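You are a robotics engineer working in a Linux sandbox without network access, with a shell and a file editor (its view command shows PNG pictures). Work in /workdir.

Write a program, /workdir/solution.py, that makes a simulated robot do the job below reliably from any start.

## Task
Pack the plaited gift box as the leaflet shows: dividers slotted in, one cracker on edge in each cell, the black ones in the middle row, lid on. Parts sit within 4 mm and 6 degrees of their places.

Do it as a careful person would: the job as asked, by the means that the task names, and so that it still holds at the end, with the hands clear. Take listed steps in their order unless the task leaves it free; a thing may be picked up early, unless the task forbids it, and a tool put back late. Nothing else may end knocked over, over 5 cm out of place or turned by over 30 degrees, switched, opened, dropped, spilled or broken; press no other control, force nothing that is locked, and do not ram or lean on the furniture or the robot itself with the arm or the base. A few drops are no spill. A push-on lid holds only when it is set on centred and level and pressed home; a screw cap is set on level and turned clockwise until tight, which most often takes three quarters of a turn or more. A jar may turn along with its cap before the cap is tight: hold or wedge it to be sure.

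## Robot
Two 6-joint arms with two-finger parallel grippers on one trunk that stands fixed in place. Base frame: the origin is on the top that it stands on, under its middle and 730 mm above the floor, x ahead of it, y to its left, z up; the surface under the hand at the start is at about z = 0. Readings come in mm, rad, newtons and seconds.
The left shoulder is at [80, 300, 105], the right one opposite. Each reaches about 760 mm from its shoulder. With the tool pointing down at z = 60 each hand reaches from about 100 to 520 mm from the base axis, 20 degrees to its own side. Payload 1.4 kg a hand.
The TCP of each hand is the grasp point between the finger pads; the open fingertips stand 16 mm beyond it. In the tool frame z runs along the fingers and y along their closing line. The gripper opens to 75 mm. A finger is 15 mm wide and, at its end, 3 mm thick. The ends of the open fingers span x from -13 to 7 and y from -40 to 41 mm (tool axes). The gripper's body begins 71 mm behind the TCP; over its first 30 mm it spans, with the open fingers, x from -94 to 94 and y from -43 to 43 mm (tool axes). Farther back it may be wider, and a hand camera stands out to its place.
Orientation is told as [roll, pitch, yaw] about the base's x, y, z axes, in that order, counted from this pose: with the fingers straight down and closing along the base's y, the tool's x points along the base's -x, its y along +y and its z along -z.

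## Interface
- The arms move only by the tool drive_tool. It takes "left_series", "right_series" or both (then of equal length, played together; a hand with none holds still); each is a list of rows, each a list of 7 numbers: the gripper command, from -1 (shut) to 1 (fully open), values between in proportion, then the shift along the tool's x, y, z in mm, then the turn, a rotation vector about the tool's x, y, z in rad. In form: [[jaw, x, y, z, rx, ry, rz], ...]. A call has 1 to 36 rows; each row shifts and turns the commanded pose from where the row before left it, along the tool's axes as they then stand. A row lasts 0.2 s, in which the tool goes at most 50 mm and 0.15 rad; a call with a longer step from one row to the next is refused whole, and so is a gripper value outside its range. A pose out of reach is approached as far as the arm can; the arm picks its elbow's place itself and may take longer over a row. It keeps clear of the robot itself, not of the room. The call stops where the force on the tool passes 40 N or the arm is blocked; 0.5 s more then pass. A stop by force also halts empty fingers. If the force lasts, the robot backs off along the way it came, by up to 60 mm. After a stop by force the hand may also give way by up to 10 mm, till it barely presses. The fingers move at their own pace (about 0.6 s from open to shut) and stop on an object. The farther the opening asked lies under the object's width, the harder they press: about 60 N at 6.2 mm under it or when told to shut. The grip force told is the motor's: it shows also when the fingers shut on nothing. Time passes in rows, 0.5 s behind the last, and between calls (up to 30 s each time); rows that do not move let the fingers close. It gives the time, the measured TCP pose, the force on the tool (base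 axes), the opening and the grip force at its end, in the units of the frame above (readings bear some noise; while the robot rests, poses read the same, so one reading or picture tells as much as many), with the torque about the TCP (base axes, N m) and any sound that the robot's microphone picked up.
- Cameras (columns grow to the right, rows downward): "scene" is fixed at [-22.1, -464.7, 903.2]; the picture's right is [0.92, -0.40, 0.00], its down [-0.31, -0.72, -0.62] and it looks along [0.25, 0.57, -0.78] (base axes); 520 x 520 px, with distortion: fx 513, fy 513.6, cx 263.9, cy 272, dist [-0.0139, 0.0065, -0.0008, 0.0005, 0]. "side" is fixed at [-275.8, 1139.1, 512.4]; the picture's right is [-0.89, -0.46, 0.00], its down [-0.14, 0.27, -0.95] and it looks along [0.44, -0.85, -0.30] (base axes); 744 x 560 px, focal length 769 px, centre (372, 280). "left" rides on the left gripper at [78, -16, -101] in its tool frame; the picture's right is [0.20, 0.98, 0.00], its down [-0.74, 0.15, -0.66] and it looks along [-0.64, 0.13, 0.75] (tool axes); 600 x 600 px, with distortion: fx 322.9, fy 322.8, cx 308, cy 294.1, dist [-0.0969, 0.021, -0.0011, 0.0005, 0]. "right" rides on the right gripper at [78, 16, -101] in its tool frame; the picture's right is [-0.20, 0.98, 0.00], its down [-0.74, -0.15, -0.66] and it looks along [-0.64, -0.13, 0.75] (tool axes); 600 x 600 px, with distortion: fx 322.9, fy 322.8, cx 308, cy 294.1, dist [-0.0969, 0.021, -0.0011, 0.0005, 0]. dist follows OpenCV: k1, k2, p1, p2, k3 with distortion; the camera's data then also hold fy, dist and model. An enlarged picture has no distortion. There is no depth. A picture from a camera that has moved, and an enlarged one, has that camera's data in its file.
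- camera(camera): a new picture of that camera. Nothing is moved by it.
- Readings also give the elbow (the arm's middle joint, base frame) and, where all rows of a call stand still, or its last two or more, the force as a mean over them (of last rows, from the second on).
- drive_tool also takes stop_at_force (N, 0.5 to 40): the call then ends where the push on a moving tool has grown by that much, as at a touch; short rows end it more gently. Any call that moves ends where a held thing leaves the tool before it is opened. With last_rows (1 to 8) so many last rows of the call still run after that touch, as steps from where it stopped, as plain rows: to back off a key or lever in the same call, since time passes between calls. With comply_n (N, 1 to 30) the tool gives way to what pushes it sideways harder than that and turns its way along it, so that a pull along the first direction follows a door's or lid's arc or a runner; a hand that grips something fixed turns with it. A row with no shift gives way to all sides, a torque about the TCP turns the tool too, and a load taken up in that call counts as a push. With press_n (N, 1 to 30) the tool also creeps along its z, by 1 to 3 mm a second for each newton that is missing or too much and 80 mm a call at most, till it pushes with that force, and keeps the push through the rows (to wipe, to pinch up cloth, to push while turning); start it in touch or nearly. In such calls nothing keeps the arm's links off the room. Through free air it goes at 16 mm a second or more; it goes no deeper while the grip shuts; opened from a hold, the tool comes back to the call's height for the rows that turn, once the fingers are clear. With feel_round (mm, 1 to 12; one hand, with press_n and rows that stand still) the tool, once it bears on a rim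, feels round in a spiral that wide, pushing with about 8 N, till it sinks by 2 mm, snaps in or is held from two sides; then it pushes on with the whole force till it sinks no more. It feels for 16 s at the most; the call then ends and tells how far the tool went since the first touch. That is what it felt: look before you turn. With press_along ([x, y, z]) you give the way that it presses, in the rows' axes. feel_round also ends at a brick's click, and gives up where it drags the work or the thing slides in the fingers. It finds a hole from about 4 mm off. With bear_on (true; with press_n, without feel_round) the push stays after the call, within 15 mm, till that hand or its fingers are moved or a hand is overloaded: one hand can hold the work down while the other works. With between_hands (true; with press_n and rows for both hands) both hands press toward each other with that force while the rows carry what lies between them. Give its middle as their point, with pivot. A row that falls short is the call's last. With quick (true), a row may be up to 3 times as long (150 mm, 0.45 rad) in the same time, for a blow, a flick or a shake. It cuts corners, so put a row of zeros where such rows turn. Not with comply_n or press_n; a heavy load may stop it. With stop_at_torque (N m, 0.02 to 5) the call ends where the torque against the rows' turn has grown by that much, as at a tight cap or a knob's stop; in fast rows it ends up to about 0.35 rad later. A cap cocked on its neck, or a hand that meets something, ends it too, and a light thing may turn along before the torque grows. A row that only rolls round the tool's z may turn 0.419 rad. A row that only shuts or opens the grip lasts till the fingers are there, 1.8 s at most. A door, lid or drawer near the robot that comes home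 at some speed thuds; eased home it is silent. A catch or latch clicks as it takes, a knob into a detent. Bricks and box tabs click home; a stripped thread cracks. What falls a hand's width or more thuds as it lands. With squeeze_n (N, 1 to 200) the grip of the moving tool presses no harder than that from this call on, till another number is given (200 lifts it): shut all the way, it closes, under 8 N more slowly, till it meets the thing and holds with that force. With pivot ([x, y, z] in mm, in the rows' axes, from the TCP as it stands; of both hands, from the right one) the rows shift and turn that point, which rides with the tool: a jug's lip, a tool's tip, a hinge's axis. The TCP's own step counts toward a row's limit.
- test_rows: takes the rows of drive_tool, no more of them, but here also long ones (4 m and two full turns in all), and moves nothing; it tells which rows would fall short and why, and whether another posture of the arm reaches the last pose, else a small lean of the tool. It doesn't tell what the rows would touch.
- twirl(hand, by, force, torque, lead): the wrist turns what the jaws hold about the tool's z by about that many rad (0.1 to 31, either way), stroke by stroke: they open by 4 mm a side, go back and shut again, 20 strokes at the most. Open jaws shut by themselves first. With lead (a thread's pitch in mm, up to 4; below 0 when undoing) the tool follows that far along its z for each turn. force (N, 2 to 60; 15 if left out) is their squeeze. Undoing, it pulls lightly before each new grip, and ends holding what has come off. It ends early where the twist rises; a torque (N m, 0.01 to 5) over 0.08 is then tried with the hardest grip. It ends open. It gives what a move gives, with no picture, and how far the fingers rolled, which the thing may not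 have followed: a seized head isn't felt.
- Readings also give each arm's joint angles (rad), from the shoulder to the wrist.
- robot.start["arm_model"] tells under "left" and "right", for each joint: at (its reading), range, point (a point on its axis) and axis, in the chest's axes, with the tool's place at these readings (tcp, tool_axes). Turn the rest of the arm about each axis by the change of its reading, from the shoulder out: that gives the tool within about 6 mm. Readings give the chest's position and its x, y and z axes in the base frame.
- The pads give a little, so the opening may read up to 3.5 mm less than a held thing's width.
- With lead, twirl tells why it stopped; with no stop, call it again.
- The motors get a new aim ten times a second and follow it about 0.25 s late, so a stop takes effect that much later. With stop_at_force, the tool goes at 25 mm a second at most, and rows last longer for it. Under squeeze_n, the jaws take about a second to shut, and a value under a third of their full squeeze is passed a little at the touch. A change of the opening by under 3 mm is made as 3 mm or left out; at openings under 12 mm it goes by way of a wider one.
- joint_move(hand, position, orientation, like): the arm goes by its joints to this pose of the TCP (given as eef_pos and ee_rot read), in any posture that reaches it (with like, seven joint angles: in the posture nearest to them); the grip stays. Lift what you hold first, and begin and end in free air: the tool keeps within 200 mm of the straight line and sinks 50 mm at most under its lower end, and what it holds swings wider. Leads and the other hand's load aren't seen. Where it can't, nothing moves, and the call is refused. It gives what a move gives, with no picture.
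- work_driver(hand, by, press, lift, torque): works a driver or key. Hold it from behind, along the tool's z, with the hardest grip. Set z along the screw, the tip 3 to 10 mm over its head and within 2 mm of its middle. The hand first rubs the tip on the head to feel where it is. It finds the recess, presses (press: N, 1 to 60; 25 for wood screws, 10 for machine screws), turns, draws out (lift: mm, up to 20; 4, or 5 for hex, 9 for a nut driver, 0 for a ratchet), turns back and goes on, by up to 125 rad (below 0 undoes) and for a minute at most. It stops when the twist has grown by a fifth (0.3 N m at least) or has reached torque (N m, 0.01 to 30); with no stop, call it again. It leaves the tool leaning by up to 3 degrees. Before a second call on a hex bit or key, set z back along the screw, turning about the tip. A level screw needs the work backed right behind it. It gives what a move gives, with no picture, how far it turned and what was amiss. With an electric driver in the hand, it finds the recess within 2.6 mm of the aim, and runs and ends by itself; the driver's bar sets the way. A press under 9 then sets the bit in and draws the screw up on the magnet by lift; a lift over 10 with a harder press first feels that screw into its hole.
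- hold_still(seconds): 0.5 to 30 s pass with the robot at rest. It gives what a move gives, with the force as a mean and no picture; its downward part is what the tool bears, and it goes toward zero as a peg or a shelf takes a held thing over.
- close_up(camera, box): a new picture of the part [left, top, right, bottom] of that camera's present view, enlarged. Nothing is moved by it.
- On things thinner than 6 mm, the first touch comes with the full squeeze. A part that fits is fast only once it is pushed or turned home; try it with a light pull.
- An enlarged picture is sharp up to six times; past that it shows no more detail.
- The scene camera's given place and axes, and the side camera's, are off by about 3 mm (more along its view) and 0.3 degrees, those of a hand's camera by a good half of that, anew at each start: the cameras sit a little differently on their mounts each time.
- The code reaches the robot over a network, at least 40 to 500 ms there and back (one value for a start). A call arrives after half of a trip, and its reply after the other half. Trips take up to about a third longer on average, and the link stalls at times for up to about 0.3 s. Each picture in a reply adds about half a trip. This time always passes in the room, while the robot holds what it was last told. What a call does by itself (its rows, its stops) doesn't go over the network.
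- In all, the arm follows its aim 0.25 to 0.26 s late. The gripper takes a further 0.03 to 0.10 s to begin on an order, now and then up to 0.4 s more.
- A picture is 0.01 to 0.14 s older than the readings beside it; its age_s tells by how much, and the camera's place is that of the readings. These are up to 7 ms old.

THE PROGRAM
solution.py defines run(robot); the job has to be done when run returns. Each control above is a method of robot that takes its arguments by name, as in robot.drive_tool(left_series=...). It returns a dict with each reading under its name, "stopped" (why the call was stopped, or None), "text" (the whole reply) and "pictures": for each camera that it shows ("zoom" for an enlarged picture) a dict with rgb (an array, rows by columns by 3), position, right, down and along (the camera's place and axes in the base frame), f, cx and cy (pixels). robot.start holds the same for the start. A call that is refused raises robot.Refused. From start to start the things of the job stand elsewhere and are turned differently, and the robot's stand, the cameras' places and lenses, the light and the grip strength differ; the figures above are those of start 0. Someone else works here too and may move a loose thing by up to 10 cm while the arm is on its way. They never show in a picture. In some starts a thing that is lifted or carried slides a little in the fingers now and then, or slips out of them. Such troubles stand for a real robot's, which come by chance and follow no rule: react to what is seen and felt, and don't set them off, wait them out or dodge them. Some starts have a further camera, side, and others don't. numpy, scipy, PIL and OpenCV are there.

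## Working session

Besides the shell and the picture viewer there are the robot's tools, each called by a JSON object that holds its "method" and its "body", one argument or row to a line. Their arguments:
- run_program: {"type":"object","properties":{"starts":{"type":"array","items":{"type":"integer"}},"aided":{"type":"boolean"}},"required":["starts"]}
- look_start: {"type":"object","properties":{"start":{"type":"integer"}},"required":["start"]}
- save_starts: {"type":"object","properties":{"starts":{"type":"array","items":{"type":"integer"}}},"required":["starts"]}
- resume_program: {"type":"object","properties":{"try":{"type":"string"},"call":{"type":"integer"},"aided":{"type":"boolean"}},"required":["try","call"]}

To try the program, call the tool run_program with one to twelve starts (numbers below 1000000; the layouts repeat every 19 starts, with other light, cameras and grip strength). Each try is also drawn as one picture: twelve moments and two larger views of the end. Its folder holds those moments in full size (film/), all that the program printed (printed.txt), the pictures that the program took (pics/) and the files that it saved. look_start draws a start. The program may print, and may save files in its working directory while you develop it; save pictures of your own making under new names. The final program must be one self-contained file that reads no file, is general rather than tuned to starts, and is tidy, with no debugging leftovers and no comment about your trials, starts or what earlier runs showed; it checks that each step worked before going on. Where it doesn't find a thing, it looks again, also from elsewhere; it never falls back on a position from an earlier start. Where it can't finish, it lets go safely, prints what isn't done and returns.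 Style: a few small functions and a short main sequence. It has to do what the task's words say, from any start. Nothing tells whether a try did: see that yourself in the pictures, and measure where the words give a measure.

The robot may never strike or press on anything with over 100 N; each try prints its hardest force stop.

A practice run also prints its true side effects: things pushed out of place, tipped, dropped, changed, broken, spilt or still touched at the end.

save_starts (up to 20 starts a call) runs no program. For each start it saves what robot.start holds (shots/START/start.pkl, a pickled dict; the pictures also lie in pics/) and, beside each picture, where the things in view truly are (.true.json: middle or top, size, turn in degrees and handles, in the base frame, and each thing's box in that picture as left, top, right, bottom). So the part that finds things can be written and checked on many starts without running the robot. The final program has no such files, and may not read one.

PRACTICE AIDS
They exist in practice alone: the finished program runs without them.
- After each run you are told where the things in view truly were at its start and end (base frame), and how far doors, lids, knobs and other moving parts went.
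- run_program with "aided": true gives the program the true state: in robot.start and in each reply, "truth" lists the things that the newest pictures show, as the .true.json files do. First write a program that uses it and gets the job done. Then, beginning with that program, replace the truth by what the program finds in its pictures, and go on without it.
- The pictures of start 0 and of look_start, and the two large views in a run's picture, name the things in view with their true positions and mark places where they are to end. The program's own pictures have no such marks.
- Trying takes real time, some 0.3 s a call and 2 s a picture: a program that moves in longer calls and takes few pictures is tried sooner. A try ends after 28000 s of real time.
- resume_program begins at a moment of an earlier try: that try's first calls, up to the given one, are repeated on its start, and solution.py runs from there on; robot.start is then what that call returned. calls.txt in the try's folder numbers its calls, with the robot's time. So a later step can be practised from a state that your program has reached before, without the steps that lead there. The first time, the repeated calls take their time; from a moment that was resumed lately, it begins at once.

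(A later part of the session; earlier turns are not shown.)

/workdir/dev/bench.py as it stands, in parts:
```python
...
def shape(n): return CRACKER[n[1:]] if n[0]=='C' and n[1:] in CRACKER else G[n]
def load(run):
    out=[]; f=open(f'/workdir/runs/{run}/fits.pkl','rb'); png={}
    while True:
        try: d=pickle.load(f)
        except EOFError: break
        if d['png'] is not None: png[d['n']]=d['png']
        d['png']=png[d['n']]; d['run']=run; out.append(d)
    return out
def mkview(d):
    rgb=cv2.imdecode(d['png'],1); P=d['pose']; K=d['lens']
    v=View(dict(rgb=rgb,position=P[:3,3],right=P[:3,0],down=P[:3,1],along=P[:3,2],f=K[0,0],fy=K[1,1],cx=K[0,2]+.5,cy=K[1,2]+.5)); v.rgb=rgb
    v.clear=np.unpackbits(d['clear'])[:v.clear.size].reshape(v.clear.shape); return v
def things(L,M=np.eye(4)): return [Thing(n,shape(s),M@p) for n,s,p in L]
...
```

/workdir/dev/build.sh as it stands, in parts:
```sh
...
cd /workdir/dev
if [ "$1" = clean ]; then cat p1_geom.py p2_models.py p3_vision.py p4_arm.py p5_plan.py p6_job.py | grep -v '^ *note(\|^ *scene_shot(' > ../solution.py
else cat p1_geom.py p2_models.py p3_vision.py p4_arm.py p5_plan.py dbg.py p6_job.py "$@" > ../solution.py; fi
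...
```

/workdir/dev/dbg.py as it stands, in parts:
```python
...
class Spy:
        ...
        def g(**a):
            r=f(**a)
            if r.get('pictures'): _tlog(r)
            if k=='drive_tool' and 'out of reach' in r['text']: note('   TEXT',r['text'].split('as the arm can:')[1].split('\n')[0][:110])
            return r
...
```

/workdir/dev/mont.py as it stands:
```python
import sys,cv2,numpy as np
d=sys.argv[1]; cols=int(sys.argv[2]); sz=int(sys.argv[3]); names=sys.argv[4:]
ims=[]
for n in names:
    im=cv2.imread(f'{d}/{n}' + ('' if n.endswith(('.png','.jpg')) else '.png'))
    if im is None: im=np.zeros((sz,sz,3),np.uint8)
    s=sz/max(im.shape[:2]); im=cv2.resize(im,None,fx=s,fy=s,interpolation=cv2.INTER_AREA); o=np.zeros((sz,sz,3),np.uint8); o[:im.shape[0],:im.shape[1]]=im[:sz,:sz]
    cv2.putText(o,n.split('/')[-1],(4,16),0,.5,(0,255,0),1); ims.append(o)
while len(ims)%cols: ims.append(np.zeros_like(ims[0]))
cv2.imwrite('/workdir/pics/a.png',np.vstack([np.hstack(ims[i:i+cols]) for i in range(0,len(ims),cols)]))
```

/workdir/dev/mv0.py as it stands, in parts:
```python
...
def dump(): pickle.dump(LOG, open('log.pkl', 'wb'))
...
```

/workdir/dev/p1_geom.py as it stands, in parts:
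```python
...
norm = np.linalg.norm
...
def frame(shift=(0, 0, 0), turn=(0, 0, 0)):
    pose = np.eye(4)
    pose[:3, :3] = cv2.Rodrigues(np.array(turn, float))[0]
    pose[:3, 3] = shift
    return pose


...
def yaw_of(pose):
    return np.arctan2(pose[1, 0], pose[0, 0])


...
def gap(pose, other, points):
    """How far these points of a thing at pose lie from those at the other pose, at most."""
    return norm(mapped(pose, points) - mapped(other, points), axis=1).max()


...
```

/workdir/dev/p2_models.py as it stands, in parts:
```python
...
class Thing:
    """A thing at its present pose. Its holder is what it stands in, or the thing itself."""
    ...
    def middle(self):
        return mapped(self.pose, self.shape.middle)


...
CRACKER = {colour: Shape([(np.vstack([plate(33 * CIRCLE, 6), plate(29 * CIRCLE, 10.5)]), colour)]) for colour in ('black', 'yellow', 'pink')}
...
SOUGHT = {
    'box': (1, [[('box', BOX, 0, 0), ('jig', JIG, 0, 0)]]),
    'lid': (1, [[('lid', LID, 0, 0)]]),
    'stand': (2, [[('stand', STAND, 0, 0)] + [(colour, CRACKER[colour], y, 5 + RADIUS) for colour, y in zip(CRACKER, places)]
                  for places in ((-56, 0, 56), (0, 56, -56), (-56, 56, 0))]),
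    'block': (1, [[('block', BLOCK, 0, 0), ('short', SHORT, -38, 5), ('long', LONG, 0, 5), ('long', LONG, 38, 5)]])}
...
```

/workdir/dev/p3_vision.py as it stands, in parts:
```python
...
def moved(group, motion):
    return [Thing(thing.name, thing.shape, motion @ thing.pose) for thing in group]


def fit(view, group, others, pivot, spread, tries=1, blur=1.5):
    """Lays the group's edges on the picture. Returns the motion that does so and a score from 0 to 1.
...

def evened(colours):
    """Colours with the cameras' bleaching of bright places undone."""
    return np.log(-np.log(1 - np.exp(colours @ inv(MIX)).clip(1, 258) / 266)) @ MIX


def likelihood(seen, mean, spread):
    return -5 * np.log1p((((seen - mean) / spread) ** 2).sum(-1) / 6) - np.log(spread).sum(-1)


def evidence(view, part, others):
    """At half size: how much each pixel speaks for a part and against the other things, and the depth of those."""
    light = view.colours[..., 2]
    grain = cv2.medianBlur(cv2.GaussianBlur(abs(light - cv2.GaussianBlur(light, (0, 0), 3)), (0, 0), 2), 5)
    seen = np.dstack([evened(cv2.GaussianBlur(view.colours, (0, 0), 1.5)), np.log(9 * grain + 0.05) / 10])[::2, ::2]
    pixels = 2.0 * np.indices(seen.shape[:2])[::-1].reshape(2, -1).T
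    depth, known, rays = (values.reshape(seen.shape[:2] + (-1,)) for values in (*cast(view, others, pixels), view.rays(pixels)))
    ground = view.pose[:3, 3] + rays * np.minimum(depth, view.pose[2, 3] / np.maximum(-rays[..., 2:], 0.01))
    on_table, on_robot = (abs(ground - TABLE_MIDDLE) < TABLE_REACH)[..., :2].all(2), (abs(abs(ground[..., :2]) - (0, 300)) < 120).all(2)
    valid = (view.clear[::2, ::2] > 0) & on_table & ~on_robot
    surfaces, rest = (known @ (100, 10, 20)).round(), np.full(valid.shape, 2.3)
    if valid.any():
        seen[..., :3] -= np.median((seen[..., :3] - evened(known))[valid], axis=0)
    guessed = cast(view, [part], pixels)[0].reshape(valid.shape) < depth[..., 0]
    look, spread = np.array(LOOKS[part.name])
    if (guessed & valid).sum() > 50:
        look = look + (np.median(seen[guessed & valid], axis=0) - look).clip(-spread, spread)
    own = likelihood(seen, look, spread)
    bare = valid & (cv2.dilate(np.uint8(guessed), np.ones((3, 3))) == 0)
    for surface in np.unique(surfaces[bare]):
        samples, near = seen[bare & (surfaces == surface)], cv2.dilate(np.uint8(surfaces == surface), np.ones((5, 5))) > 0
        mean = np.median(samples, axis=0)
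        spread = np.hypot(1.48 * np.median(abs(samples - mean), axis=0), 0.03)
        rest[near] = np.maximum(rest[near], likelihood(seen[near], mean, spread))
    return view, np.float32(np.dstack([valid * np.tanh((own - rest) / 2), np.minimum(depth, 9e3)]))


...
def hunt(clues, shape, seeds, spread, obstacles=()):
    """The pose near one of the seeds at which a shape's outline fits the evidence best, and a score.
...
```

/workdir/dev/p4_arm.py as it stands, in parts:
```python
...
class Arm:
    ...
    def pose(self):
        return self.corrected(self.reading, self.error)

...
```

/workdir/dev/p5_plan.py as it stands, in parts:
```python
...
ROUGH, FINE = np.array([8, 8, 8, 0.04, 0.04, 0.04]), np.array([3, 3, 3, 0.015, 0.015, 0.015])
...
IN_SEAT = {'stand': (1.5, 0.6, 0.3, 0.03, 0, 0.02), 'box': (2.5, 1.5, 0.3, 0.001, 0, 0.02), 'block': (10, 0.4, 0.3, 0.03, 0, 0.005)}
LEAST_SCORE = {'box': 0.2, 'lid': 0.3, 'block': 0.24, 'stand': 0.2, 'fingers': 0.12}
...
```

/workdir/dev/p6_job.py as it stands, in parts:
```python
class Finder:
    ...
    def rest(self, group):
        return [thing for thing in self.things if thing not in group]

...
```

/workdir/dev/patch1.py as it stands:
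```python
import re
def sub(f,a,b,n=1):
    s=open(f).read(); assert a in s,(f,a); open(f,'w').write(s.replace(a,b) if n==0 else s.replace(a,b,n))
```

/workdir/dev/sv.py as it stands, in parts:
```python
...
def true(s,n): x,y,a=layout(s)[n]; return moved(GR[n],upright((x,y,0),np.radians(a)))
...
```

```bash
cd /workdir; awk '/^==/{n++} n<=2' runs/068_start322/log.txt | awk '/^ERR 77/{k++} k<2' | grep -v "fing\|^OPEN\|^ERR\|fit ... box\|fit 0[12]. long" | sed 's/  */ /g; s/mount.*//' | grep -v "^ l t[0-9]* n[12] sum.*op 2\.[0-9]" | cut -c1-200
```

```text
 T lid(420,-230,36)y-90 t0 long(405,144,27)y-96 t0 long(443,140,27)y-96 t0 short(367,148,27)y-96 t0 black(184,181,38)y-66 t90 yellow(235,204,38)y-66 t90 pink(286,226,38)y-66 t90 pink(211,-221,38)y-84 

 l t12 n52 sum [-144.1 875.4 120.2] at [-410. 733.4 195.4] F [-1.8, 2.6, 0.4] op 75.0 0.1 
 r t24 n53 sum [-140.1 -876. 129.8] at [-410.4 -729.7 194.5] F [3.2, 2.8, -0.9] op 75.0 0.0 
 scan 1 box [(0.23, 400.0, -249.0, 130), (0.23, 401.0, -249.0, 130), (0.23, 400.0, -249.0, -50)]
 scan 1 lid [(0.48, 426.0, -239.0, -90), (0.48, 427.0, -239.0, -90), (0.48, 427.0, -238.0, -90)]
 scan 1 stand [(0.51, 241.0, 189.0, -65), (0.51, 241.0, 188.0, -65), (0.51, 241.0, 189.0, -65)]
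 scan 1 stand [(0.52, 272.0, -227.0, -84), (0.52, 272.0, -226.0, -84), (0.52, 272.0, -227.0, -84)]
 scan 1 stand [(0.37, 272.0, -226.0, -84), (0.37, 272.0, -227.0, -84), (0.37, 272.0, -227.0, -84)]
 scan 1 block [(0.76, 410.0, 132.0, -96), (0.76, 410.0, 132.0, -96), (0.5, 448.0, 128.0, 84)]
 scan 2 box [(0.09, 497.0, -63.0, 92), (0.09, 497.0, -63.0, -88), (0.09, 497.0, -62.0, -88)]
 l t75 n59 sum [ 121. -919.9 -349.4] at [299.6 301. 205.7] F [0.2, -1.0, -1.0] op 75.0 0.0 
 scan 3 box [(0.38, 247.0, -10.0, 88), (0.38, 247.0, -10.0, 88), (0.38, 247.0, -10.0, -92)]
[('lid', array([ 426.3, -239.1]), -90), ('stand', array([ 272.1, -226.6]), -84), ('black', array([ 272.1, -226.6]), -84), ('yellow', array([ 327.8, -220.6]), -84), ('pink', array([ 216.4, -232.5]), -8
== long left True [ 0.2 0. -1. ] 23 [410. 131.7 5. ] [0. 0. 1.]
 l t85 n10 sum [-111.5 107.3 153.9] at [409.3 142.9 115.2] F [-1.2, 1.9, -1.3] op 75.0 0.0 
 l t86 n1 sum [0. 0. 0.] at [410.7 142.3 115.2] F [2.0, -0.7, 0.1] op 22.8 0.0 
 T box(0,0,32)y-90 t0
 fit 004 block sc 0.55 n 736 d [-2.4 9.8 2.2] [-0.9 -0.9 -0.5]
 fit 005 block sc 0.52 n 710 d [-2.9 -0.2 -0.9] [-0.1 -0.8 0. ]
 l t90 n3 sum [13.9 -4.2 27.9] at [411.5 140.9 78.8] F [1.0, -0.6, 1.2] op 22.8 0.0 
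 fit 006 block sc 0.53 n 630 d [-0.7 1.7 1.6] [ 0.2 -0.1 0.3]
 l t91 n1 sum [ 3.9 -0.9 2.4] at [411. 142.7 74.4] F [0.8, 0.1, 0.5] op 22.8 0.1 
 fit 007 block sc 0.53 n 618 d [-0.4 -0.5 0.2] [ 0.1 -0. 0. ]
 l t92 n1 sum [0.9 0. 5.7] at [411.4 141.9 70.1] F [2.5, -1.9, 1.2] op 22.8 0.1 
 fit 008 block sc 0.52 n 606 d [-0.2 -0.8 0.4] [ 0.1 -0.1 -0. ]
 fit 008 long sc 0.65 n 177 d [-0. 0.1 0. ] [ 0.1 -0. 0. ]
 l t94 n1 sum [ 1.3 -0.4 8.6] at [411.5 143.7 60.6] F [0.6, 0.6, 0.9] op 22.8 0.1 
 fit 009 block sc 0.52 n 585 d [-0.1 -0.7 -0.3] [ 0. 0. -0.1]
 l t96 n1 sum [ 0. -0.9 7.7] at [412.2 142.9 55.7] F [-1.3, 0.2, -1.8] op 22.8 0.1 
 fit 010 block sc 0.51 n 566 d [-0.4 -1.2 -0.3] [ 0.1 0.1 -0.1]
 l t97 n1 sum [ 0.5 -2.1 8.6] at [410.1 142.6 48.8] F [0.1, 0.0, -0.1] op 22.8 0.0 
 fit 011 block sc 0.52 n 557 d [-0.4 0.1 0.1] [-0. -0.1 -0. ]
GRIP [-0.2 -0.7 -1.1 -0. -0.1 0.1] 
 l t100 n5 sum [ -7.1 1.2 -34.3] at [410.8 142.8 75.6] F [0.4, 0.1, -1.2] op 2.1 58.9 
 l t103 n9 sum [-164.3 -131.7 -34.4] at [263.6 0. 140.1] F [1.1, -1.8, 1.1] op 2.1 59.0 
 T long(199,171,27)y-95 t7 short(123,178,27)y-95 t7 slotted(163,174,9)y-95 t0
 l t108 n8 sum [-33.4 -3.8 17. ] at [265.6 3.1 129.9] F [0.2, 0.7, -0.5] op 2.1 59.1 
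 T box(1,0,32)y-90 t0
 T long(18,0,43)y-90 t0
 T long(18,0,37)y-90 t1
 T long(19,-1,33)y-90 t1
 l t131 n1 sum [0. 0. 0.] at [265.7 1.6 50.3] F [0.0, 0.4, 1.7] op 13.1 0.1 
 l t133 n5 sum [ -7.8 1.2 -28.9] at [265.9 1.3 73.4] F [-0.3, -0.3, -0.1] op 13.1 0.0 
 T long(19,-1,32)y-90 t0
AFTER 0.33 [ 0.1 0.6 0.1 -0.5 0. 0. ] true-est [ 0.2 -0.3 0.4] y0 t0
== long left True [ 0.2 0. -1. ] 23 [447.8 128. 5. ] [0. 0. 1.]
 l t137 n8 sum [129.4 180.8 -66.5] at [449.1 140.5 118.3] F [-3.2, 0.8, -1.6] op 13.1 0.0 
 l t138 n1 sum [0. 0. 0.] at [449. 141. 117.1] F [2.6, -0.9, 1.0] op 23.0 0.0 
 fit 030 block sc 0.35 n 669 d [-9.5 2.9 -6.2] [ 0.8 -4.7 -2.7]
 fit 031 block sc 0.28 n 620 d [-13.9 -0.4 9.7] [-1.7 -4.2 0.1]
 l t141 n3 sum [ 4.8 -16.3 25.8] at [438.4 122.5 79.9] F [0.7, -1.2, 0.1] op 23.0 0.0 
 fit 032 block sc 0.21 n 609 d [ 2.4 1.3 -1.3] [ 0.6 -0.4 -0.2]
 l t142 n1 sum [4.4 0.4 6.8] at [437.2 123.5 74.2] F [-0.1, 0.2, 0.7] op 23.0 0.1 
 fit 033 block sc 0.21 n 610 d [1. 3. 0.9] [ 0.7 -0.4 0.2]
 l t144 n1 sum [5.4 1.2 4.8] at [438.2 121.3 72.8] F [0.0, -0.5, -0.1] op 23.0 0.1 
 fit 034 block sc 0.23 n 611 d [0.3 1.7 0.7] [0.5 0.1 0. ]
 fit 034 long sc 0.36 n 178 d [-1.9 -0. -0. ] [ 0. -0. 0.]
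 l t146 n2 sum [ 9.5 -2.9 10. ] at [437.9 125.2 61.5] F [-0.8, 0.3, -0.5] op 23.0 0.1 
 fit 035 block sc 0.22 n 599 d [0. 2.7 1.7] [ 0.5 -0.7 0.3]
 l t147 n1 sum [5.1 0.2 6.3] at [438.5 125.3 53.5] F [1.1, -0.4, 0.2] op 23.0 0.0 
 fit 036 block sc 0.22 n 593 d [0.7 1.6 1.1] [ 0.2 -0.4 0. ]
 l t148 n1 sum [ 2.4 -0.4 4.6] at [438.6 124.4 47.8] F [2.1, -0.7, 0.5] op 23.0 0.0 
 fit 037 block sc 0.22 n 589 d [0.4 2.9 0.5] [ 0.1 -0.3 -0. ]
GRIP [-3.6 -0.3 1.3 0.4 -0.1 0.1] 
 l t150 n1 sum [0. 0. 0.] at [438.4 121.2 46.8] F [0.5, 0.2, 0.4] op 1.8 59.2 
 l t152 n5 sum [ -7. 8. -33.4] at [437.6 122.3 75.2] F [0.7, -0.1, -0.3] op 2.1 58.9 
 l t154 n10 sum [-155.4 -180.5 -73.7] at [229.8 -2.4 140.3] F [0.8, -1.1, 0.7] op 2.1 59.1 
 T short(125,179,27)y-96 t6 slotted(161,176,9)y-96 t0
 fit 039 long sc 0.37 n 65 d [ 0.1 -1.9 -2.2] [ 0. -0.5 0. ]
 l t160 n8 sum [-30.4 -6.8 21.9] at [231.6 -3.3 131.6] F [-1.1, 2.3, -1.5] op 2.1 59.3 
 fit 040 long sc 0.38 n 95 d [ 0.1 -1.8 -2.3] [ 0. -0.8 0. ]
```

```bash
cd /workdir; python3 dev/mont.py runs 3 500 068_start322/v030.jpg 068_start322/v031.jpg 068_start322/v034.jpg
```

```text
(no output)
```

View /workdir/pics/a.png

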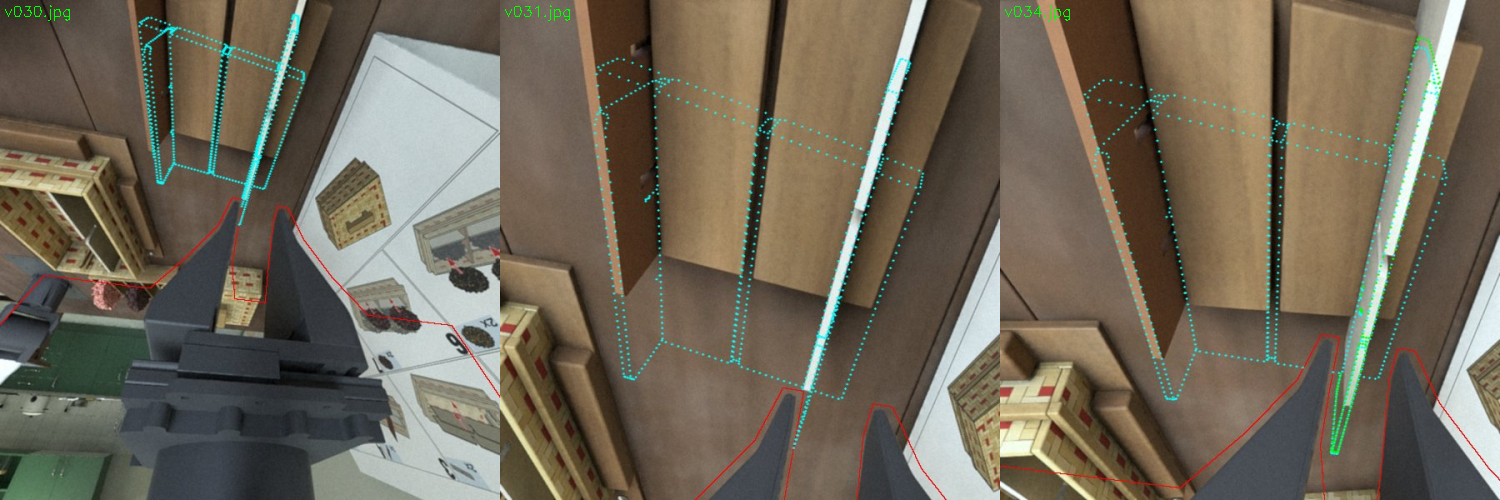

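```bash
cd /workdir; awk '/TROUBLE yellow/{n++} {a[NR]=$0} n==1&&!p{p=NR} END{for(i=p-16;i<p+26;i++)print a[i]}' runs/068_start322/log.txt | grep -v "fing\|^OPEN\|^ERR" | sed 's/  */ /g; s/mount.*//' | cut -c1-150; echo ======320; grep -n "TROUBLE\|^==\|scan\|FOUND" runs/068_start320/log.txt | sed 's/  */ /g; s/ | .*//' | cut -c1-130 | head -42
```

```text
 fit 403 lid sc 0.35 n 1437 d [-0.5 0.3 -0.4] [ 0.2 -0.2 0.1]
HOME 0.94 [ 0.1 -0.1 -0.3 0. 0. -0. ]
 r t2159 n1 sum [0. 0. 0.] at [234. -42.3 57.3] F [3.5, -0.3, 6.6] op 74.5 0.0 
 r t2161 n6 sum [-14.6 2.4 -37.2] at [247.1 -42. 79.4] F [-1.8, -2.7, -0.3] op 75.0 0.1 
TROUBLE black the hand is held up
 T short(0,2,32)y-1 t3 black(-18,-33,30)y-82 t157
 r t2175 n62 sum [ -169. -1163.8 97.1] at [-393.4 -725.2 177. ] F [2.2, 2.4, 0.1] op 75.0 0.0 
== yellow left True [ 0.2 0. -1. ] 43 [240.6 189.2 38.5] [0. 0. 1.]
 l t2190 n58 sum [ 280.5 -1163.9 -327. ] at [237.1 191.9 110.1] F [-0.1, 0.0, 0.0] op 74.8 0.0 
 l t2191 n1 sum [0. 0. 0.] at [237. 192.9 109.4] F [-0.8, -0.5, -0.2] op 42.8 0.1 
 T black(0,45,44)y-83 t90
 fit 404 stand sc 0.11 n 595 d [13.5 7.8 -7.9] [ 2.5 -2. 0.3]
TROUBLE yellow the stand cannot be seen where expected
 l t2204 n58 sum [-239.5 1170.6 214.3] at [-394.2 766.3 188. ] F [-1.0, -0.2, -0.4] op 42.8 0.0 
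 scan 405 stand [(0.51, 241.0, 189.0, -66), (0.51, 241.0, 189.0, -66), (0.51, 241.0, 189.0, -65)]
== yellow left True [ 0.2 0. -1. ] 43 [241. 189.4 38.5] [0. 0. 1.]
 l t2225 n58 sum [ 285.4 -1160.9 -322.3] at [237. 195.6 107.5] F [0.2, -1.4, 1.5] op 42.8 0.0 
 l t2226 n1 sum [0. 0. 0.] at [236.9 195.4 107.5] F [-0.1, 0.6, 0.1] op 42.8 0.1 
 fit 406 stand sc 0.12 n 597 d [14.2 8.6 -7.1] [ 2.8 -2.3 -1.3]
TROUBLE yellow the stand cannot be seen where expected
 l t2239 n58 sum [-241. 1169.4 213.3] at [-394.3 766.4 189. ] F [1.0, 0.2, 0.4] op 42.8 0.0 
 scan 407 stand [(0.5, 241.0, 189.0, -66), (0.5, 241.0, 189.0, -65), (0.5, 241.0, 190.0, -66)]
== yellow left True [ 0.1 0. -1. ] 43 [241.1 189.5 38.5] [0. 0. 1.]
 l t2260 n57 sum [ 287. -1162.6 -318.5] at [238. 194.7 109.3] F [-0.6, 0.4, -0.4] op 42.8 0.1 
 l t2260 n1 sum [0. 0. 0.] at [237.9 194.6 109.4] F [0.7, 0.7, 0.4] op 42.8 0.0 
 fit 408 stand sc 0.13 n 603 d [11.8 8. -8.1] [ 2.8 -2.5 -0.4]
TROUBLE yellow the stand cannot be seen where expected
 l t2274 n58 sum [-240.8 1170.5 209.6] at [-394.1 766.8 187. ] F [2.6, -2.6, -1.0] op 42.8 0.1 
 scan 409 stand [(0.51, 241.0, 189.0, -66), (0.51, 241.0, 189.0, -65), (0.51, 241.0, 190.0, -66)]
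== yellow left True [ 0.2 0. -1. ] 43 [241. 189.4 38.5] [0. 0. 1.]
 l t2294 n57 sum [ 283.2 -1158.6 -327.7] at [234.7 193.5 105.2] F [0.8, -0.3, 1.6] op 42.8 0.1 
 l t2294 n1 sum [0. 0. 0.] at [234.8 193.7 105.1] F [-0.7, 1.0, -0.1] op 42.8 0.1 
======320
5: scan 1 box [(0.51, 243.0, -23.0, -90), (0.51, 243.0, -23.0, -90), (0.48, 243.0, -23.0, 90)]
6: scan 1 lid [(0.58, 422.0, -226.0, -90), (0.58, 422.0, -226.0, -90), (0.39, 423.0, -226.0, 90)]
7: scan 1 stand [(0.47, 225.0, 206.0, -112), (0.47, 225.0, 206.0, -112), (0.47, 225.0, 206.0, -112)]
8: scan 1 stand [(0.49, 259.0, -242.0, -70), (0.49, 259.0, -242.0, -70), (0.49, 259.0, -242.0, -70)]
9: scan 1 stand [(0.4, 260.0, -242.0, -70), (0.39, 260.0, -242.0, -70), (0.31, 225.0, 206.0, -112)]
10: scan 1 block [(0.68, 391.0, 198.0, -93), (0.68, 392.0, 199.0, -93), (0.54, 430.0, 197.0, 87)]
12:== long left True [ 0.2 0. -1. ] 23 [391.4 198.2 5. ] [0. 0. 1.]
142:== long left True [ 0.2 0. -1. ] 23 [429.3 196.4 5. ] [0. 0. 1.]
270:== short left True [ 0.2 0. -1. ] 23 [353.4 200. 5. ] [0. 0. 1.]
399:== black right True [-0.4 0. -0.9] 43 [173.3 226.8 38.5] [0. 0. 1.]
555:FOUND black h[106, 108, 110] in box at [ 0.6 41.8 43.2] z-row [ -0. 0. 100.] true-est [-0.2 -0.6 0.8] y0 t90
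556:== black right True [ 0.2 0. -1. ] 43 [ 259.5 -242.1 38.5] [0. 0. 1.]
625:TROUBLE black it slips out of the fingers
642:FOUND black h[120, 121, 122] in black at [ 4.7 -146.7 26.3] z-row [ -0. -74. 67.] true-est [ 5.7 -3.9 7.1] y-10 t91
667:FOUND black h[124, 126, 128] in black at [ 2.5 -146.7 33. ] z-row [ 0. 92. 38.] true-est [-5.3 -0.5 3.7] y-10 t91
668:== black left False [-0. -1. -0.] 75 [ 245.3 -169.9 33. ] [-0.4 0.1 0.9]
720:== black right True [ 0.3 0. -0.9] 43 [354.3 5.6 193.6] [-0.4 -0.3 0.9]
729:TROUBLE black the fingers cannot be seen where expected
753:FOUND black h[140, 141, 142] in black at [159.4 58.2 30.9] z-row [ 0. 1. 100.] true-est [ 4.6 -1.5 3.1] y9 t90
769:FOUND black h[143, 144, 145] in black at [159.5 58.6 31.1] z-row [ -0. -3. 100.] true-est [-4.2 1.2 3. ] y9 t90
770:== black left True [ 0.4 0. -0.9] 43 [402.3 35.4 31.1] [0. 0. 1.]
951:FOUND black h[176, 178, 180] in black at [ -2.2 -34.2 40.9] z-row [ -0. -9. 100.] true-est [0.9 1.9 3.3] y0 t90
952:TROUBLE black off [-6.1 -2.2 -2.1] black
953:== black left True [ 0.3 0. -1. ] 43 [240.6 -57.4 40.9] [0.1 0. 1. ]
1164:FOUND black h[219, 221, 223] in box at [ 1.7 -38.2 42.5] z-row [ -0. -0. 100.] true-est [0.8 0.3 0.5] y0 t90
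1165:== yellow left True [ 0.2 0. -1. ] 43 [228.9 200. 38.5] [0. 0. 1.]
1322:FOUND yellow h[250, 252, 254] in box at [36.1 33.7 42.9] z-row [ -0. 0. 100.] true-est [-6.3 0. 0.1] y0 t90
1323:TROUBLE yellow the yellow cannot be seen where expected
1339:FOUND yellow h[255, 256, 257] in yellow at [ 214.5 -182. 33.5] z-row [ 0. 0. 100.]
1341:FOUND yellow h[258] in yellow at [41.9 43.9 33.5] z-row [ 0. 0. 100.] true-est [-4.6 5.4 9.5] y0 t90
1366:FOUND yellow h[260, 262, 264] in box at [36.4 34.4 43.1] z-row [ -0. 0. 100.] true-est [-5.6 -0.2 -0.1] y0 t90
1367:FOUND yellow h[258] in yellow at [ 78.1 -194.4 30.7] z-row [-0. 74. 67.] true-est [-0.6 1.2 9.5] y20 t90
1393:FOUND yellow h[266, 268, 270] in yellow at [ 155.7 -169.7 11.5] z-row [ 0. 100. 0.]
1394:FOUND yellow h[258] in yellow at [ 213.8 -123.7 11.5] z-row [ -0. 100. 0.]
1395:FOUND yellow h[271] in yellow at [-30.8 -65.5 33.5] z-row [ 0. 0. 100.]
1399:FOUND yellow h[272] in yellow at [144.4 -47. 75.6] z-row [ -0. -60. 80.]
1416:FOUND yellow h[273, 274, 275] in yellow at [ 182.7 -148.7 11.5] z-row [ 0. 100. 0.]
1417:FOUND yellow h[272] in yellow at [ 202.6 -123.9 33.5] z-row [ 0. 0. 100.]
1442:FOUND yellow h[277, 279, 281] in yellow at [ 200.7 -147.9 11.5] z-row [ 0. 100. 0.]
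1443:FOUND yellow h[272] in yellow at [ 133. -176.8 33.5] z-row [ 0. 0. 100.]
1468:FOUND yellow h[283, 285, 287] in yellow at [ 153.6 -242.6 33.5] z-row [ 0. 0. 100.]
1469:== yellow right True [-0.5 0. -0.9] 43 [ 396.4 -265.8 33.5] [-0. -0.5 0.9]
```

```bash
cd /workdir; sed -n '1322p;1366p' runs/068_start320/log.txt | cut -c1-220; sed -n '1290,1321p' runs/068_start320/log.txt | grep "fit\|^ERR\| T " | tail -12 | cut -c1-140; python3 dev/mont.py runs 3 500 068_start320/h250.jpg 068_start320/h252.jpg 068_start320/h254.jpg; grep -h "^FOUND .* in box" runs/06[018]_start*/log.txt | python3 -c "
import sys,re,collections
R=collections.defaultdict(list)
for l in sys.stdin:
    if 'true-est' not in l or l.count(',')!=2: continue
    R[l.split()[1]].append(max(float(x) for x in re.findall(r'bo(-?\d\.\d+)',l)))
for k,v in R.items(): print(k,len(v),sorted(v)[:12],sorted(v)[len(v)//2])
"
```

```text
FOUND yellow h[250, 252, 254] in box at [36.1 33.7 42.9] z-row [ -0.   0. 100.] true-est [-6.3  0.   0.1] y0 t90 | ye0.03 ye-0.09 ye-0.27 bo0.01
FOUND yellow h[260, 262, 264] in box at [36.4 34.4 43.1] z-row [ -0.   0. 100.] true-est [-5.6 -0.2 -0.1] y0 t90 | ye0.03 ye-0.29 ye-0.27 bo0.01
      T yellow(34,39,43)y-90 t91
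   fit 248 box            sc 0.39 n 1280 d [ 0.3 -0.4 -0.4] [-0.   0.1 -0. ]
ERR -1 [-0.3  0.3  0.4  0.  -0.  -0. ] true-est [ 0.5 -0.3  0.3] y0 t91
      T yellow(35,39,43)y-90 t90
   fit 249 box            sc 0.31 n 2322 d [ 6.5  3.2 -2.3] [0.6 0.2 0.7]
   fit 250 box            sc 0.33 n 1488 d [-0.7 -4.3  3.3] [ 0.6 -0.3 -0.7]
   fit 251 box            sc 0.28 n 2573 d [-3.9  1.4 -3.2] [-1.8  1.5 -0.9]
   fit 252 box            sc 0.40 n 1403 d [-0.7 -0.5 -0.6] [-0.  -0.3  0. ]
   fit 253 box            sc 0.33 n 2884 d [3.2 3.8 2.1] [ 1.6 -0.   0.8]
   fit 254 box            sc 0.35 n 1759 d [-0.9 -1.   0.1] [ 0.  -0.3 -0.1]
black 49 [0.36, 0.41, 0.41, 0.42, 0.43, 0.45, 0.45, 0.45, 0.46, 0.46, 0.46, 0.46] 0.48
yellow 92 [-0.09, -0.04, 0.01, 0.01, 0.08, 0.12, 0.12, 0.14, 0.2, 0.2, 0.21, 0.22] 0.31
pink 49 [0.32, 0.37, 0.39, 0.39, 0.4, 0.42, 0.42, 0.43, 0.43, 0.43, 0.43, 0.43] 0.46
```

View /workdir/pics/a.png

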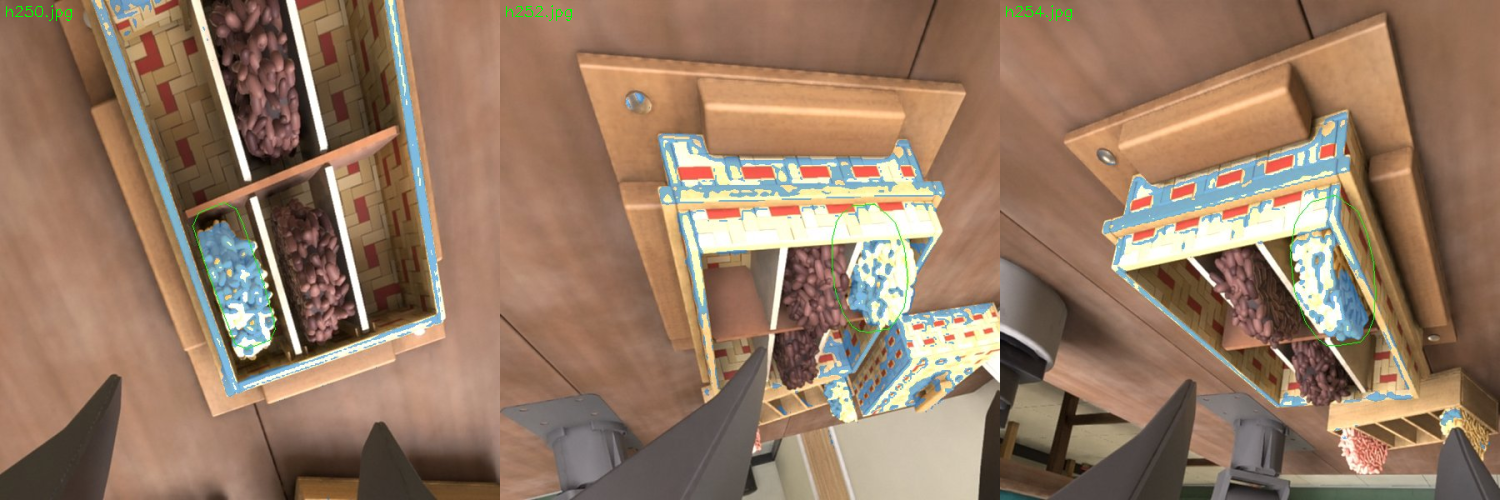

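```bash
cd /workdir/dev; cat > mk_put.py <<'E'
from bench import *
import glob
cases=[]
for run in sorted(glob.glob('/workdir/runs/06[018]_start*')):
    f=open(run+'/finds.pkl','rb'); k=-1
    while True:
        try: d=pickle.load(f)
        except Exception: break
        k+=1
        if d['name']!='yellow' or len(d['views'])!=3 or d['views'][0]['lens'][0,0]<330: continue
        B=[s for s in d['seen'] if s[0]=='plaited gift box']
        if not B: continue
        off=(np.array(B[-1][1])-d['box'][:3,3])*(1,1,0); oth=things([o for o in d['others'] if o[1]])
        for x in (-40.25,40.25):
            seat=d['box']@frame((x,35,43))
            if any(norm(o.middle()-seat[:3,3])<12 for o in oth if o.name in CRACKER): continue
            T=[t for t in d['truth']]+[dict(centre=s[1]) for s in d['seen'] if s[0].startswith('yellow')]
            T=[np.array(t['centre'])-off for t in T if norm(np.array(t['centre'])-off-seat[:3,3])<9]
            near=norm(things([d['part']])[0].middle()-seat[:3,3])<12
            if T and not near: continue
            cases.append((run[-12:],k,d,seat,T[0] if T else None))
pickle.dump(cases,open('/tmp/putcases.pkl','wb')); print(len(cases),sum(c[4] is not None for c in cases))
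E
cat > t_put2.py <<'E'
from bench import *
from multiprocessing import Pool
cases=pickle.load(open('/tmp/putcases.pkl','rb'))
def one(i):
    run,k,d,seat,t=cases[i]; part=Thing('yellow',CRACKER['yellow'],seat); oth=things([o for o in d['others'] if o[1]])
    vs=[mkview(v) for v in d['views']]; clues=[evidence(v,part,oth) for v in vs]
    p,s=hunt(clues,part.shape,[seat],np.diag(IN_SEAT['box']))
    blown=np.mean([(v.rgb[...,1]>250)[v.clear>0].mean() for v in vs])
    return run,k,s,None if t is None else (t-p[:3,3])@seat[:3,:3],blown
if __name__=='__main__':
    cv2.setNumThreads(1)
    with Pool(2) as P: R=P.map(one,range(len(cases)))
    pickle.dump(R,open('/tmp/put_%s.pkl'%sys.argv[1],'wb'))
    A=[r for r in R if r[3] is not None]; E=np.array([r[3] for r in A])
    print('present',len(A),'rms',np.sqrt((E**2).mean(0)),'low',[(r[0][:3]+r[0][9:],round(r[2],2),round(r[3][0],1),round(r[4],2)) for r in sorted(A,key=lambda r:r[2])[:10]])
    print('worst',[(r[0][:3]+r[0][9:],round(r[2],2),round(r[3][0],1),round(r[4],2)) for r in sorted(A,key=lambda r:-abs(r[3][0]))[:8]])
    print('absent',[(r[0][:3]+r[0][9:],round(r[2],2)) for r in sorted([r for r in R if r[3] is None],key=lambda r:-r[2])[:8]])
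E
export PYTHONPATH=.:$PYTHONPATH OMP_NUM_THREADS=1 OPENBLAS_NUM_THREADS=1; python3 mk_put.py; time python3 t_put2.py base | sed 's/np.float[0-9]*//g'
```

```text
164 88
present 88 rms [1.53 1.52 0.66] low [('068320', (-0.04), (-2.1), (0.07)), ('068320', (-0.0), (-2.2), (0.07)), ('068320', (0.01), (-6.1), (0.07)), ('068320', (0.01), (-6.3), (0.06)), ('068320', (0.09), (2.2), (0.06)), ('068327', (0.12), (2.0), (0.06)), ('060154', (0.2), (-4.1), (0.05)), ('060154', (0.21), (-0.6), (0.01)), ('060156', (0.22), (0.5), (0.0)), ('061188', (0.22), (0.7), (0.02))]
worst [('068320', (0.01), (-6.3), (0.06)), ('068320', (0.01), (-6.1), (0.07)), ('060154', (0.2), (-4.1), (0.05)), ('068325', (0.35), (2.4), (0.0)), ('068320', (0.09), (2.2), (0.06)), ('060156', (0.25), (2.2), (0.0)), ('068320', (-0.0), (-2.2), (0.07)), ('068321', (0.35), (-2.1), (0.0))]
absent [('068320', (0.02)), ('068320', (0.01)), ('068320', (0.0)), ('068326', (0.0)), ('068320', (0.0)), ('068320', (0.0)), ('068320', (0.0)), ('068320', (0.0))]
real	1m17.865s
user	2m21.506s
sys	0m9.402s
```

```bash
cd /workdir/dev; cat > /tmp/p.py <<'E'
from patch1 import sub
sub('p3_vision.py','''    own = likelihood(seen, look, spread)
''','''    blown = cv2.GaussianBlur(light, (0, 0), 1.5)[::2, ::2] > BLOWN

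    def likelihood(where, mean, spread, sample):
        """The log of how likely these pixels are on a surface; blown out ones as likely as they are common in its sample."""
        plain = -5 * np.log1p((((seen[where] - mean) / spread) ** 2).sum(-1) / 6) - np.log(spread).sum()
        return np.where(blown[where], 6.2 + np.log(blown[sample].sum() / (sample.sum() + 20) + 0.02), plain)

    own = likelihood(..., look, spread, guessed & valid)
''')
sub('p3_vision.py','''        samples, near = seen[bare & (surfaces == surface)], cv2.dilate(np.uint8(surfaces == surface), np.ones((5, 5))) > 0
        mean = np.median(samples, axis=0)
        spread = np.hypot(1.48 * np.median(abs(samples - mean), axis=0), 0.03)
        rest[near] = np.maximum(rest[near], likelihood(seen[near], mean, spread))
''','''        sample, near = bare & (surfaces == surface), cv2.dilate(np.uint8(surfaces == surface), np.ones((5, 5))) > 0
        mean = np.median(seen[sample], axis=0)
        spread = np.hypot(1.48 * np.median(abs(seen[sample] - mean), axis=0), 0.03)
        rest[near] = np.maximum(rest[near], likelihood(near, mean, spread, sample))
''')
sub('p3_vision.py','''def likelihood(seen, mean, spread):
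    return -5 * np.log1p((((seen - mean) / spread) ** 2).sum(-1) / 6) - np.log(spread).sum(-1)


''','')
sub('p3_vision.py',"def evened(colours):","BLOWN = np.log(float(__import__('os').environ.get('BL',245)) + 6) / 4\n\n\ndef evened(colours):")
E
PYTHONPATH=. python3 /tmp/p.py; export PYTHONPATH=.:$PYTHONPATH OMP_NUM_THREADS=1 OPENBLAS_NUM_THREADS=1; for b in 248 235; do BL=$b python3 t_put2.py b$b | sed 's/np.float[0-9]*//g'; done
```

```text
present 88 rms [1.08 1.47 0.68] low [('068320', (0.15), (0.4), (0.07)), ('068320', (0.2), (-0.4), (0.06)), ('060154', (0.2), (-3.9), (0.05)), ('060154', (0.22), (-0.7), (0.01)), ('060156', (0.22), (0.5), (0.0)), ('068320', (0.22), (-0.7), (0.07)), ('068327', (0.23), (3.2), (0.06)), ('068320', (0.23), (0.1), (0.07)), ('068320', (0.23), (-0.5), (0.06)), ('068326', (0.23), (0.8), (0.0))]
worst [('060154', (0.2), (-3.9), (0.05)), ('068327', (0.23), (3.2), (0.06)), ('060156', (0.25), (2.1), (0.0)), ('068321', (0.35), (-2.1), (0.0)), ('068325', (0.35), (2.1), (0.0)), ('060170', (0.36), (-2.0), (0.0)), ('060160', (0.33), (1.9), (0.0)), ('068332', (0.3), (-1.9), (0.0))]
absent [('068320', (0.01)), ('068320', (0.0)), ('068326', (0.0)), ('068320', (0.0)), ('068320', (0.0)), ('068320', (0.0)), ('068320', (0.0)), ('068320', (-0.0))]
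present 88 rms [1.12 1.53 0.69] low [('068320', (0.17), (-2.2), (0.07)), ('068320', (0.2), (-0.1), (0.06)), ('068320', (0.21), (2.6), (0.07)), ('060154', (0.21), (-3.7), (0.05)), ('068320', (0.22), (0.4), (0.07)), ('068320', (0.22), (2.4), (0.06)), ('068327', (0.22), (2.2), (0.06)), ('060156', (0.23), (0.5), (0.0)), ('060154', (0.23), (-0.7), (0.01)), ('068326', (0.23), (0.8), (0.0))]
worst [('060154', (0.21), (-3.7), (0.05)), ('068320', (0.21), (2.6), (0.07)), ('068320', (0.22), (2.4), (0.06)), ('060156', (0.25), (2.4), (0.0)), ('060156', (0.28), (2.2), (0.0)), ('068320', (0.17), (-2.2), (0.07)), ('068321', (0.35), (-2.2), (0.0)), ('068327', (0.22), (2.2), (0.06))]
absent [('068320', (0.01)), ('068320', (0.01)), ('068320', (0.0)), ('068326', (0.0)), ('068320', (0.0)), ('068320', (0.0)), ('068320', (0.0)), ('068320', (0.0))]
```

```bash
cd /workdir/dev; cat > /tmp/p.py <<'E'
from patch1 import sub
sub('p3_vision.py',"BLOWN = np.log(float(__import__('os').environ.get('BL',245)) + 6) / 4\n\n\ndef evened(colours):","def evened(colours):")
sub('p3_vision.py',"[::2, ::2] > BLOWN","[::2, ::2] > np.log(254) / 4")
E
PYTHONPATH=. python3 /tmp/p.py
cat > t_ring.py <<'E'
from bench import *
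import glob,collections
from multiprocessing import Pool
if not os.path.exists('/tmp/ring.pkl'):
    C=[]
    for run in sorted(glob.glob('/workdir/runs/06[18]_start*')):
        seen=collections.Counter(); L=load(run.split('/')[-1])
        for d,nx in zip(L,L[1:]):
            nm=d['group'][0][0]
            if nm in SOUGHT and d['spread'][0]==8 and d['lens'][0,0]<300 and all(g[1] for g in d['group']+d['others']) and len(d['group'])<=10 and (len(d['group'])<5 or nm=='box') and nx['spread'][0]==8 and nx['group'][0][0]==nm and nx['sc']>0.25:
                seen[nm]+=1
                if seen[nm] in {'block':(1,2,3),'stand':(2,5),'lid':(1,),'box':(2,)}[nm] and '322' not in run: C.append(d)
    pickle.dump(C,open('/tmp/ring.pkl','wb'))
C=pickle.load(open('/tmp/ring.pkl','rb'))
def one(i):
    d=C[i]; v=mkview(d); rng=np.random.default_rng(i); true=things(d['group'],d['M']); oth=things(d['others']); out=[]
    r=rng.uniform(20,60); a=rng.uniform(0,6.3); c=true[0].pose[:3,3]
    if true[0].name=='block' and i%2: a=yaw_of(true[0].pose)+np.pi*(i%4//2)+rng.normal()*.2
    M=frame(c+(r*np.cos(a),r*np.sin(a),0),(0,0,rng.normal()*.04))@frame(-c); g=moved(true,M); piv=frame(v.pose[:3,3])
    def err(m): return gap(m@M@true[0].pose,true[0].pose,true[0].shape.corners)
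    t0=time.time(); m,s=fit(v,g,oth,piv,ROUGH,5); out.append((s,err(m),time.time()-t0)); best=(m,s)
    for R,n,tr in ((32,6,1),(55,12,1)):
        t0=time.time()
        for b in np.arange(n)*2*np.pi/n:
            S=frame((R*np.cos(b),R*np.sin(b),0)); m,s=fit(v,moved(g,S),oth,piv,ROUGH,tr)
            if s>best[1]: best=(m@S,s)
        out.append((best[1],err(best[0]),time.time()-t0))
    return true[0].name,r,d['sc'],out
if __name__=='__main__':
    cv2.setNumThreads(1)
    with Pool(2) as P: R=P.map(one,range(len(C)))
    for nm in SOUGHT:
        X=[r for r in R if r[0]==nm]
        for k in range(3): print(nm,k,len(X),'right',sum(r[3][k][1]<8 for r in X),'rejected',sum(r[3][k][1]>=8 and r[3][k][0]<=LEAST_SCORE[nm] for r in X),'wrong',[(round(r[1]),round(r[3][k][1]),round(r[3][k][0],2),round(r[2],2)) for r in X if r[3][k][1]>=8 and r[3][k][0]>LEAST_SCORE[nm]][:5],sum(r[3][k][1]>=8 and r[3][k][0]>LEAST_SCORE[nm] for r in X),'%.1fs'%np.mean([r[3][k][2] for r in X]))
E
export PYTHONPATH=.:$PYTHONPATH OMP_NUM_THREADS=1 OPENBLAS_NUM_THREADS=1; time python3 t_ring.py | sed 's/np.float[0-9]*//g; s/(\([0-9.]*\))/\1/g'
```

```text
box 0 21 right 12 rejected 2 wrong [(55, 69, 0.24, 0.46), (54, 48, 0.26, 0.41), (48, 24, 0.3, 0.5), (48, 24, 0.31, 0.54), (58, 71, 0.28, 0.48)] 7 0.9s
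box 1 21 right 19 rejected 0 wrong [(55, 24, 0.33, 0.46), (58, 24, 0.34, 0.48)] 2 1.1s
box 2 21 right 21 rejected 0 wrong [] 0 2.1s
lid 0 21 right 5 rejected 10 wrong [(58, 48, 0.5, 0.65), (44, 24, 0.43, 0.51), (60, 48, 0.47, 0.64), (43, 24, 0.45, 0.53), (43, 48, 0.5, 0.65)] 6 0.4s
lid 1 21 right 19 rejected 1 wrong [(58, 24, 0.55, 0.65)] 1 0.5s
lid 2 21 right 20 rejected 0 wrong [(42, 91, 0.6, 0.08)] 1 1.0s
stand 0 41 right 19 rejected 11 wrong [(36, 11, 0.23, 0.36), (26, 10, 0.32, 0.34), (40, 14, 0.26, 0.44), (56, 12, 0.21, 0.36), (50, 17, 0.27, 0.4)] 11 0.5s
stand 1 41 right 41 rejected 0 wrong [] 0 0.6s
stand 2 41 right 41 rejected 0 wrong [] 0 1.2s
block 0 63 right 14 rejected 8 wrong [(45, 30, 0.41, 0.64), (40, 34, 0.4, 0.6), (45, 27, 0.39, 0.6), (58, 55, 0.3, 0.44), (48, 36, 0.45, 0.53)] 41 0.5s
block 1 63 right 53 rejected 0 wrong [(45, 13, 0.47, 0.64), (58, 24, 0.32, 0.44), (51, 23, 0.41, 0.55), (59, 9, 0.34, 0.38), (58, 14, 0.42, 0.55)] 10 0.6s
block 2 63 right 63 rejected 0 wrong [] 0 1.1s
real	3m14.715s
user	6m0.449s
sys	0m3.431s
```

```bash
cd /workdir; for s in 321 325 333 324; do echo "== $s"; awk '/TROUBLE lid/{f=1} f' runs/068_start$s/log.txt | grep "TROUBLE\|FOUND\|SHARP\|^==\| T .*lid" | sed 's/  */ /g; s/z-row//' | cut -c1-150 | head -7; done
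```

```text
== 321
TROUBLE lid it slips out of the fingers
 T lid(-7,-7,93)y-90 t9 pink(-39,-39,44)y-89 t90
FOUND lid h[398, 399, 400] in lid at [ 55.3 -129.6 35.5]  [ 0. 0. 100.] | li0.04 li0.04 bo-0.24
FOUND lid h[398, 399, 400] in lid at [ 56.5 -143.4 35.5]  [ 0. 0. 100.] | li0.06 li0.04 bo-0.24
FOUND lid h[401] in lid at [28.5 49. 35.5]  [ 0. 0. 100.] | li0.10 li0.09 bo-0.26
 T lid(-9,-6,92)y-90 t9 pink(-38,-39,44)y-89 t90
FOUND lid h[403, 405, 407] in lid at [109.1 -5.6 109.6]  [ 83. -49. 27.] | li-0.02 li-0.12 bo-0.36
== 325
TROUBLE lid it slips out of the fingers
 T lid(-8,-6,93)y-89 t9
FOUND lid h[643, 644, 645] in lid at [61. 98.1 35.5]  [ 0. 0. 100.] | li0.04 li0.05 bo-0.33
FOUND lid h[643, 644, 645] in lid at [ 43.9 214.5 35.5]  [ 0. 0. 100.] | li0.14 li0.10 bo-0.33
FOUND lid h[647, 649, 651] in lid at [ 89.6 133.3 100. ]  [ 82. -43. -38.] | li-0.07 li-0.27
FOUND lid h[643, 644, 645] in lid at [ 37.5 168.9 35.5]  [ 0. 0. 100.] | li0.03 li-0.00 bo-0.42
FOUND lid h[652] in lid at [ 18.1 -48.5 94.9]  [-79. 9. 60.] | li0.14 li0.05 bo-0.15
== 333
TROUBLE lid it slips out of the fingers
 T lid(158,-188,36)y-95 t0
FOUND lid h[387, 388, 389] in lid at [ 159.9 -189.3 40.2]  [ 6. 0. 100.] true-est [ 1.5 3.2 -4.3] y-5 t0 | li0.94 li0.81
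FOUND lid h[390, 391, 392] in lid at [ 162.5 -190.2 35.5]  [ 2. 42. -91.] true-est [ 2.5 -5.1 -2.9] y-5 t0 | li0.90 li0.80
SHARP [0.9, 1.0] [ 452.7 -203.1 35.2] [0. 0. 1.] true-est [-2. -2.5 0.9] y-5 t0
== lid right True [ 0.1 0. -1. ] 36 [ 451.9 -203. -0.3] [ 0. -0. 1.]
 T lid(158,-188,67)y-95 t0
== 324
TROUBLE lid it slips out of the fingers
 T lid(84,-17,66)y-101 t41 black(1,43,44)y-89 t90 yellow(37,39,44)y-89 t90 pink(-36,40,44)y-90 t90 pink(-35,-41,44)y-89 t90 black(-2,-38,44)y-90 t94 y
FOUND lid h[373, 374, 375] in lid at [ 83.2 -14.7 73.1]  [ 6. -88. 47.] true-est [ 1.8 6.3 -3.6] y-11 t41 | li0.39 li0.29 bo-0.49
FOUND lid h[377, 379, 381] in lid at [ 93.3 -15. 70.9]  [-4. 83. 55.] true-est [ -2.5 1.4 -11.2] y-11 t41 | li0.51 li0.25
SHARP [1.31, 0.39] [363. -41.5 65.4] [-0. 0.7 0.8] true-est [ 1.7 1.1 -0.1] y-11 t41
TROUBLE lid no hand can get at it
FOUND lid h[382, 383, 384] in lid at [ 90.1 -20.9 67. ]  [-1. 71. 70.] true-est [ 2.7 4.6 -6.2] y-11 t41 | li0.43 li0.31 bo-0.43
```

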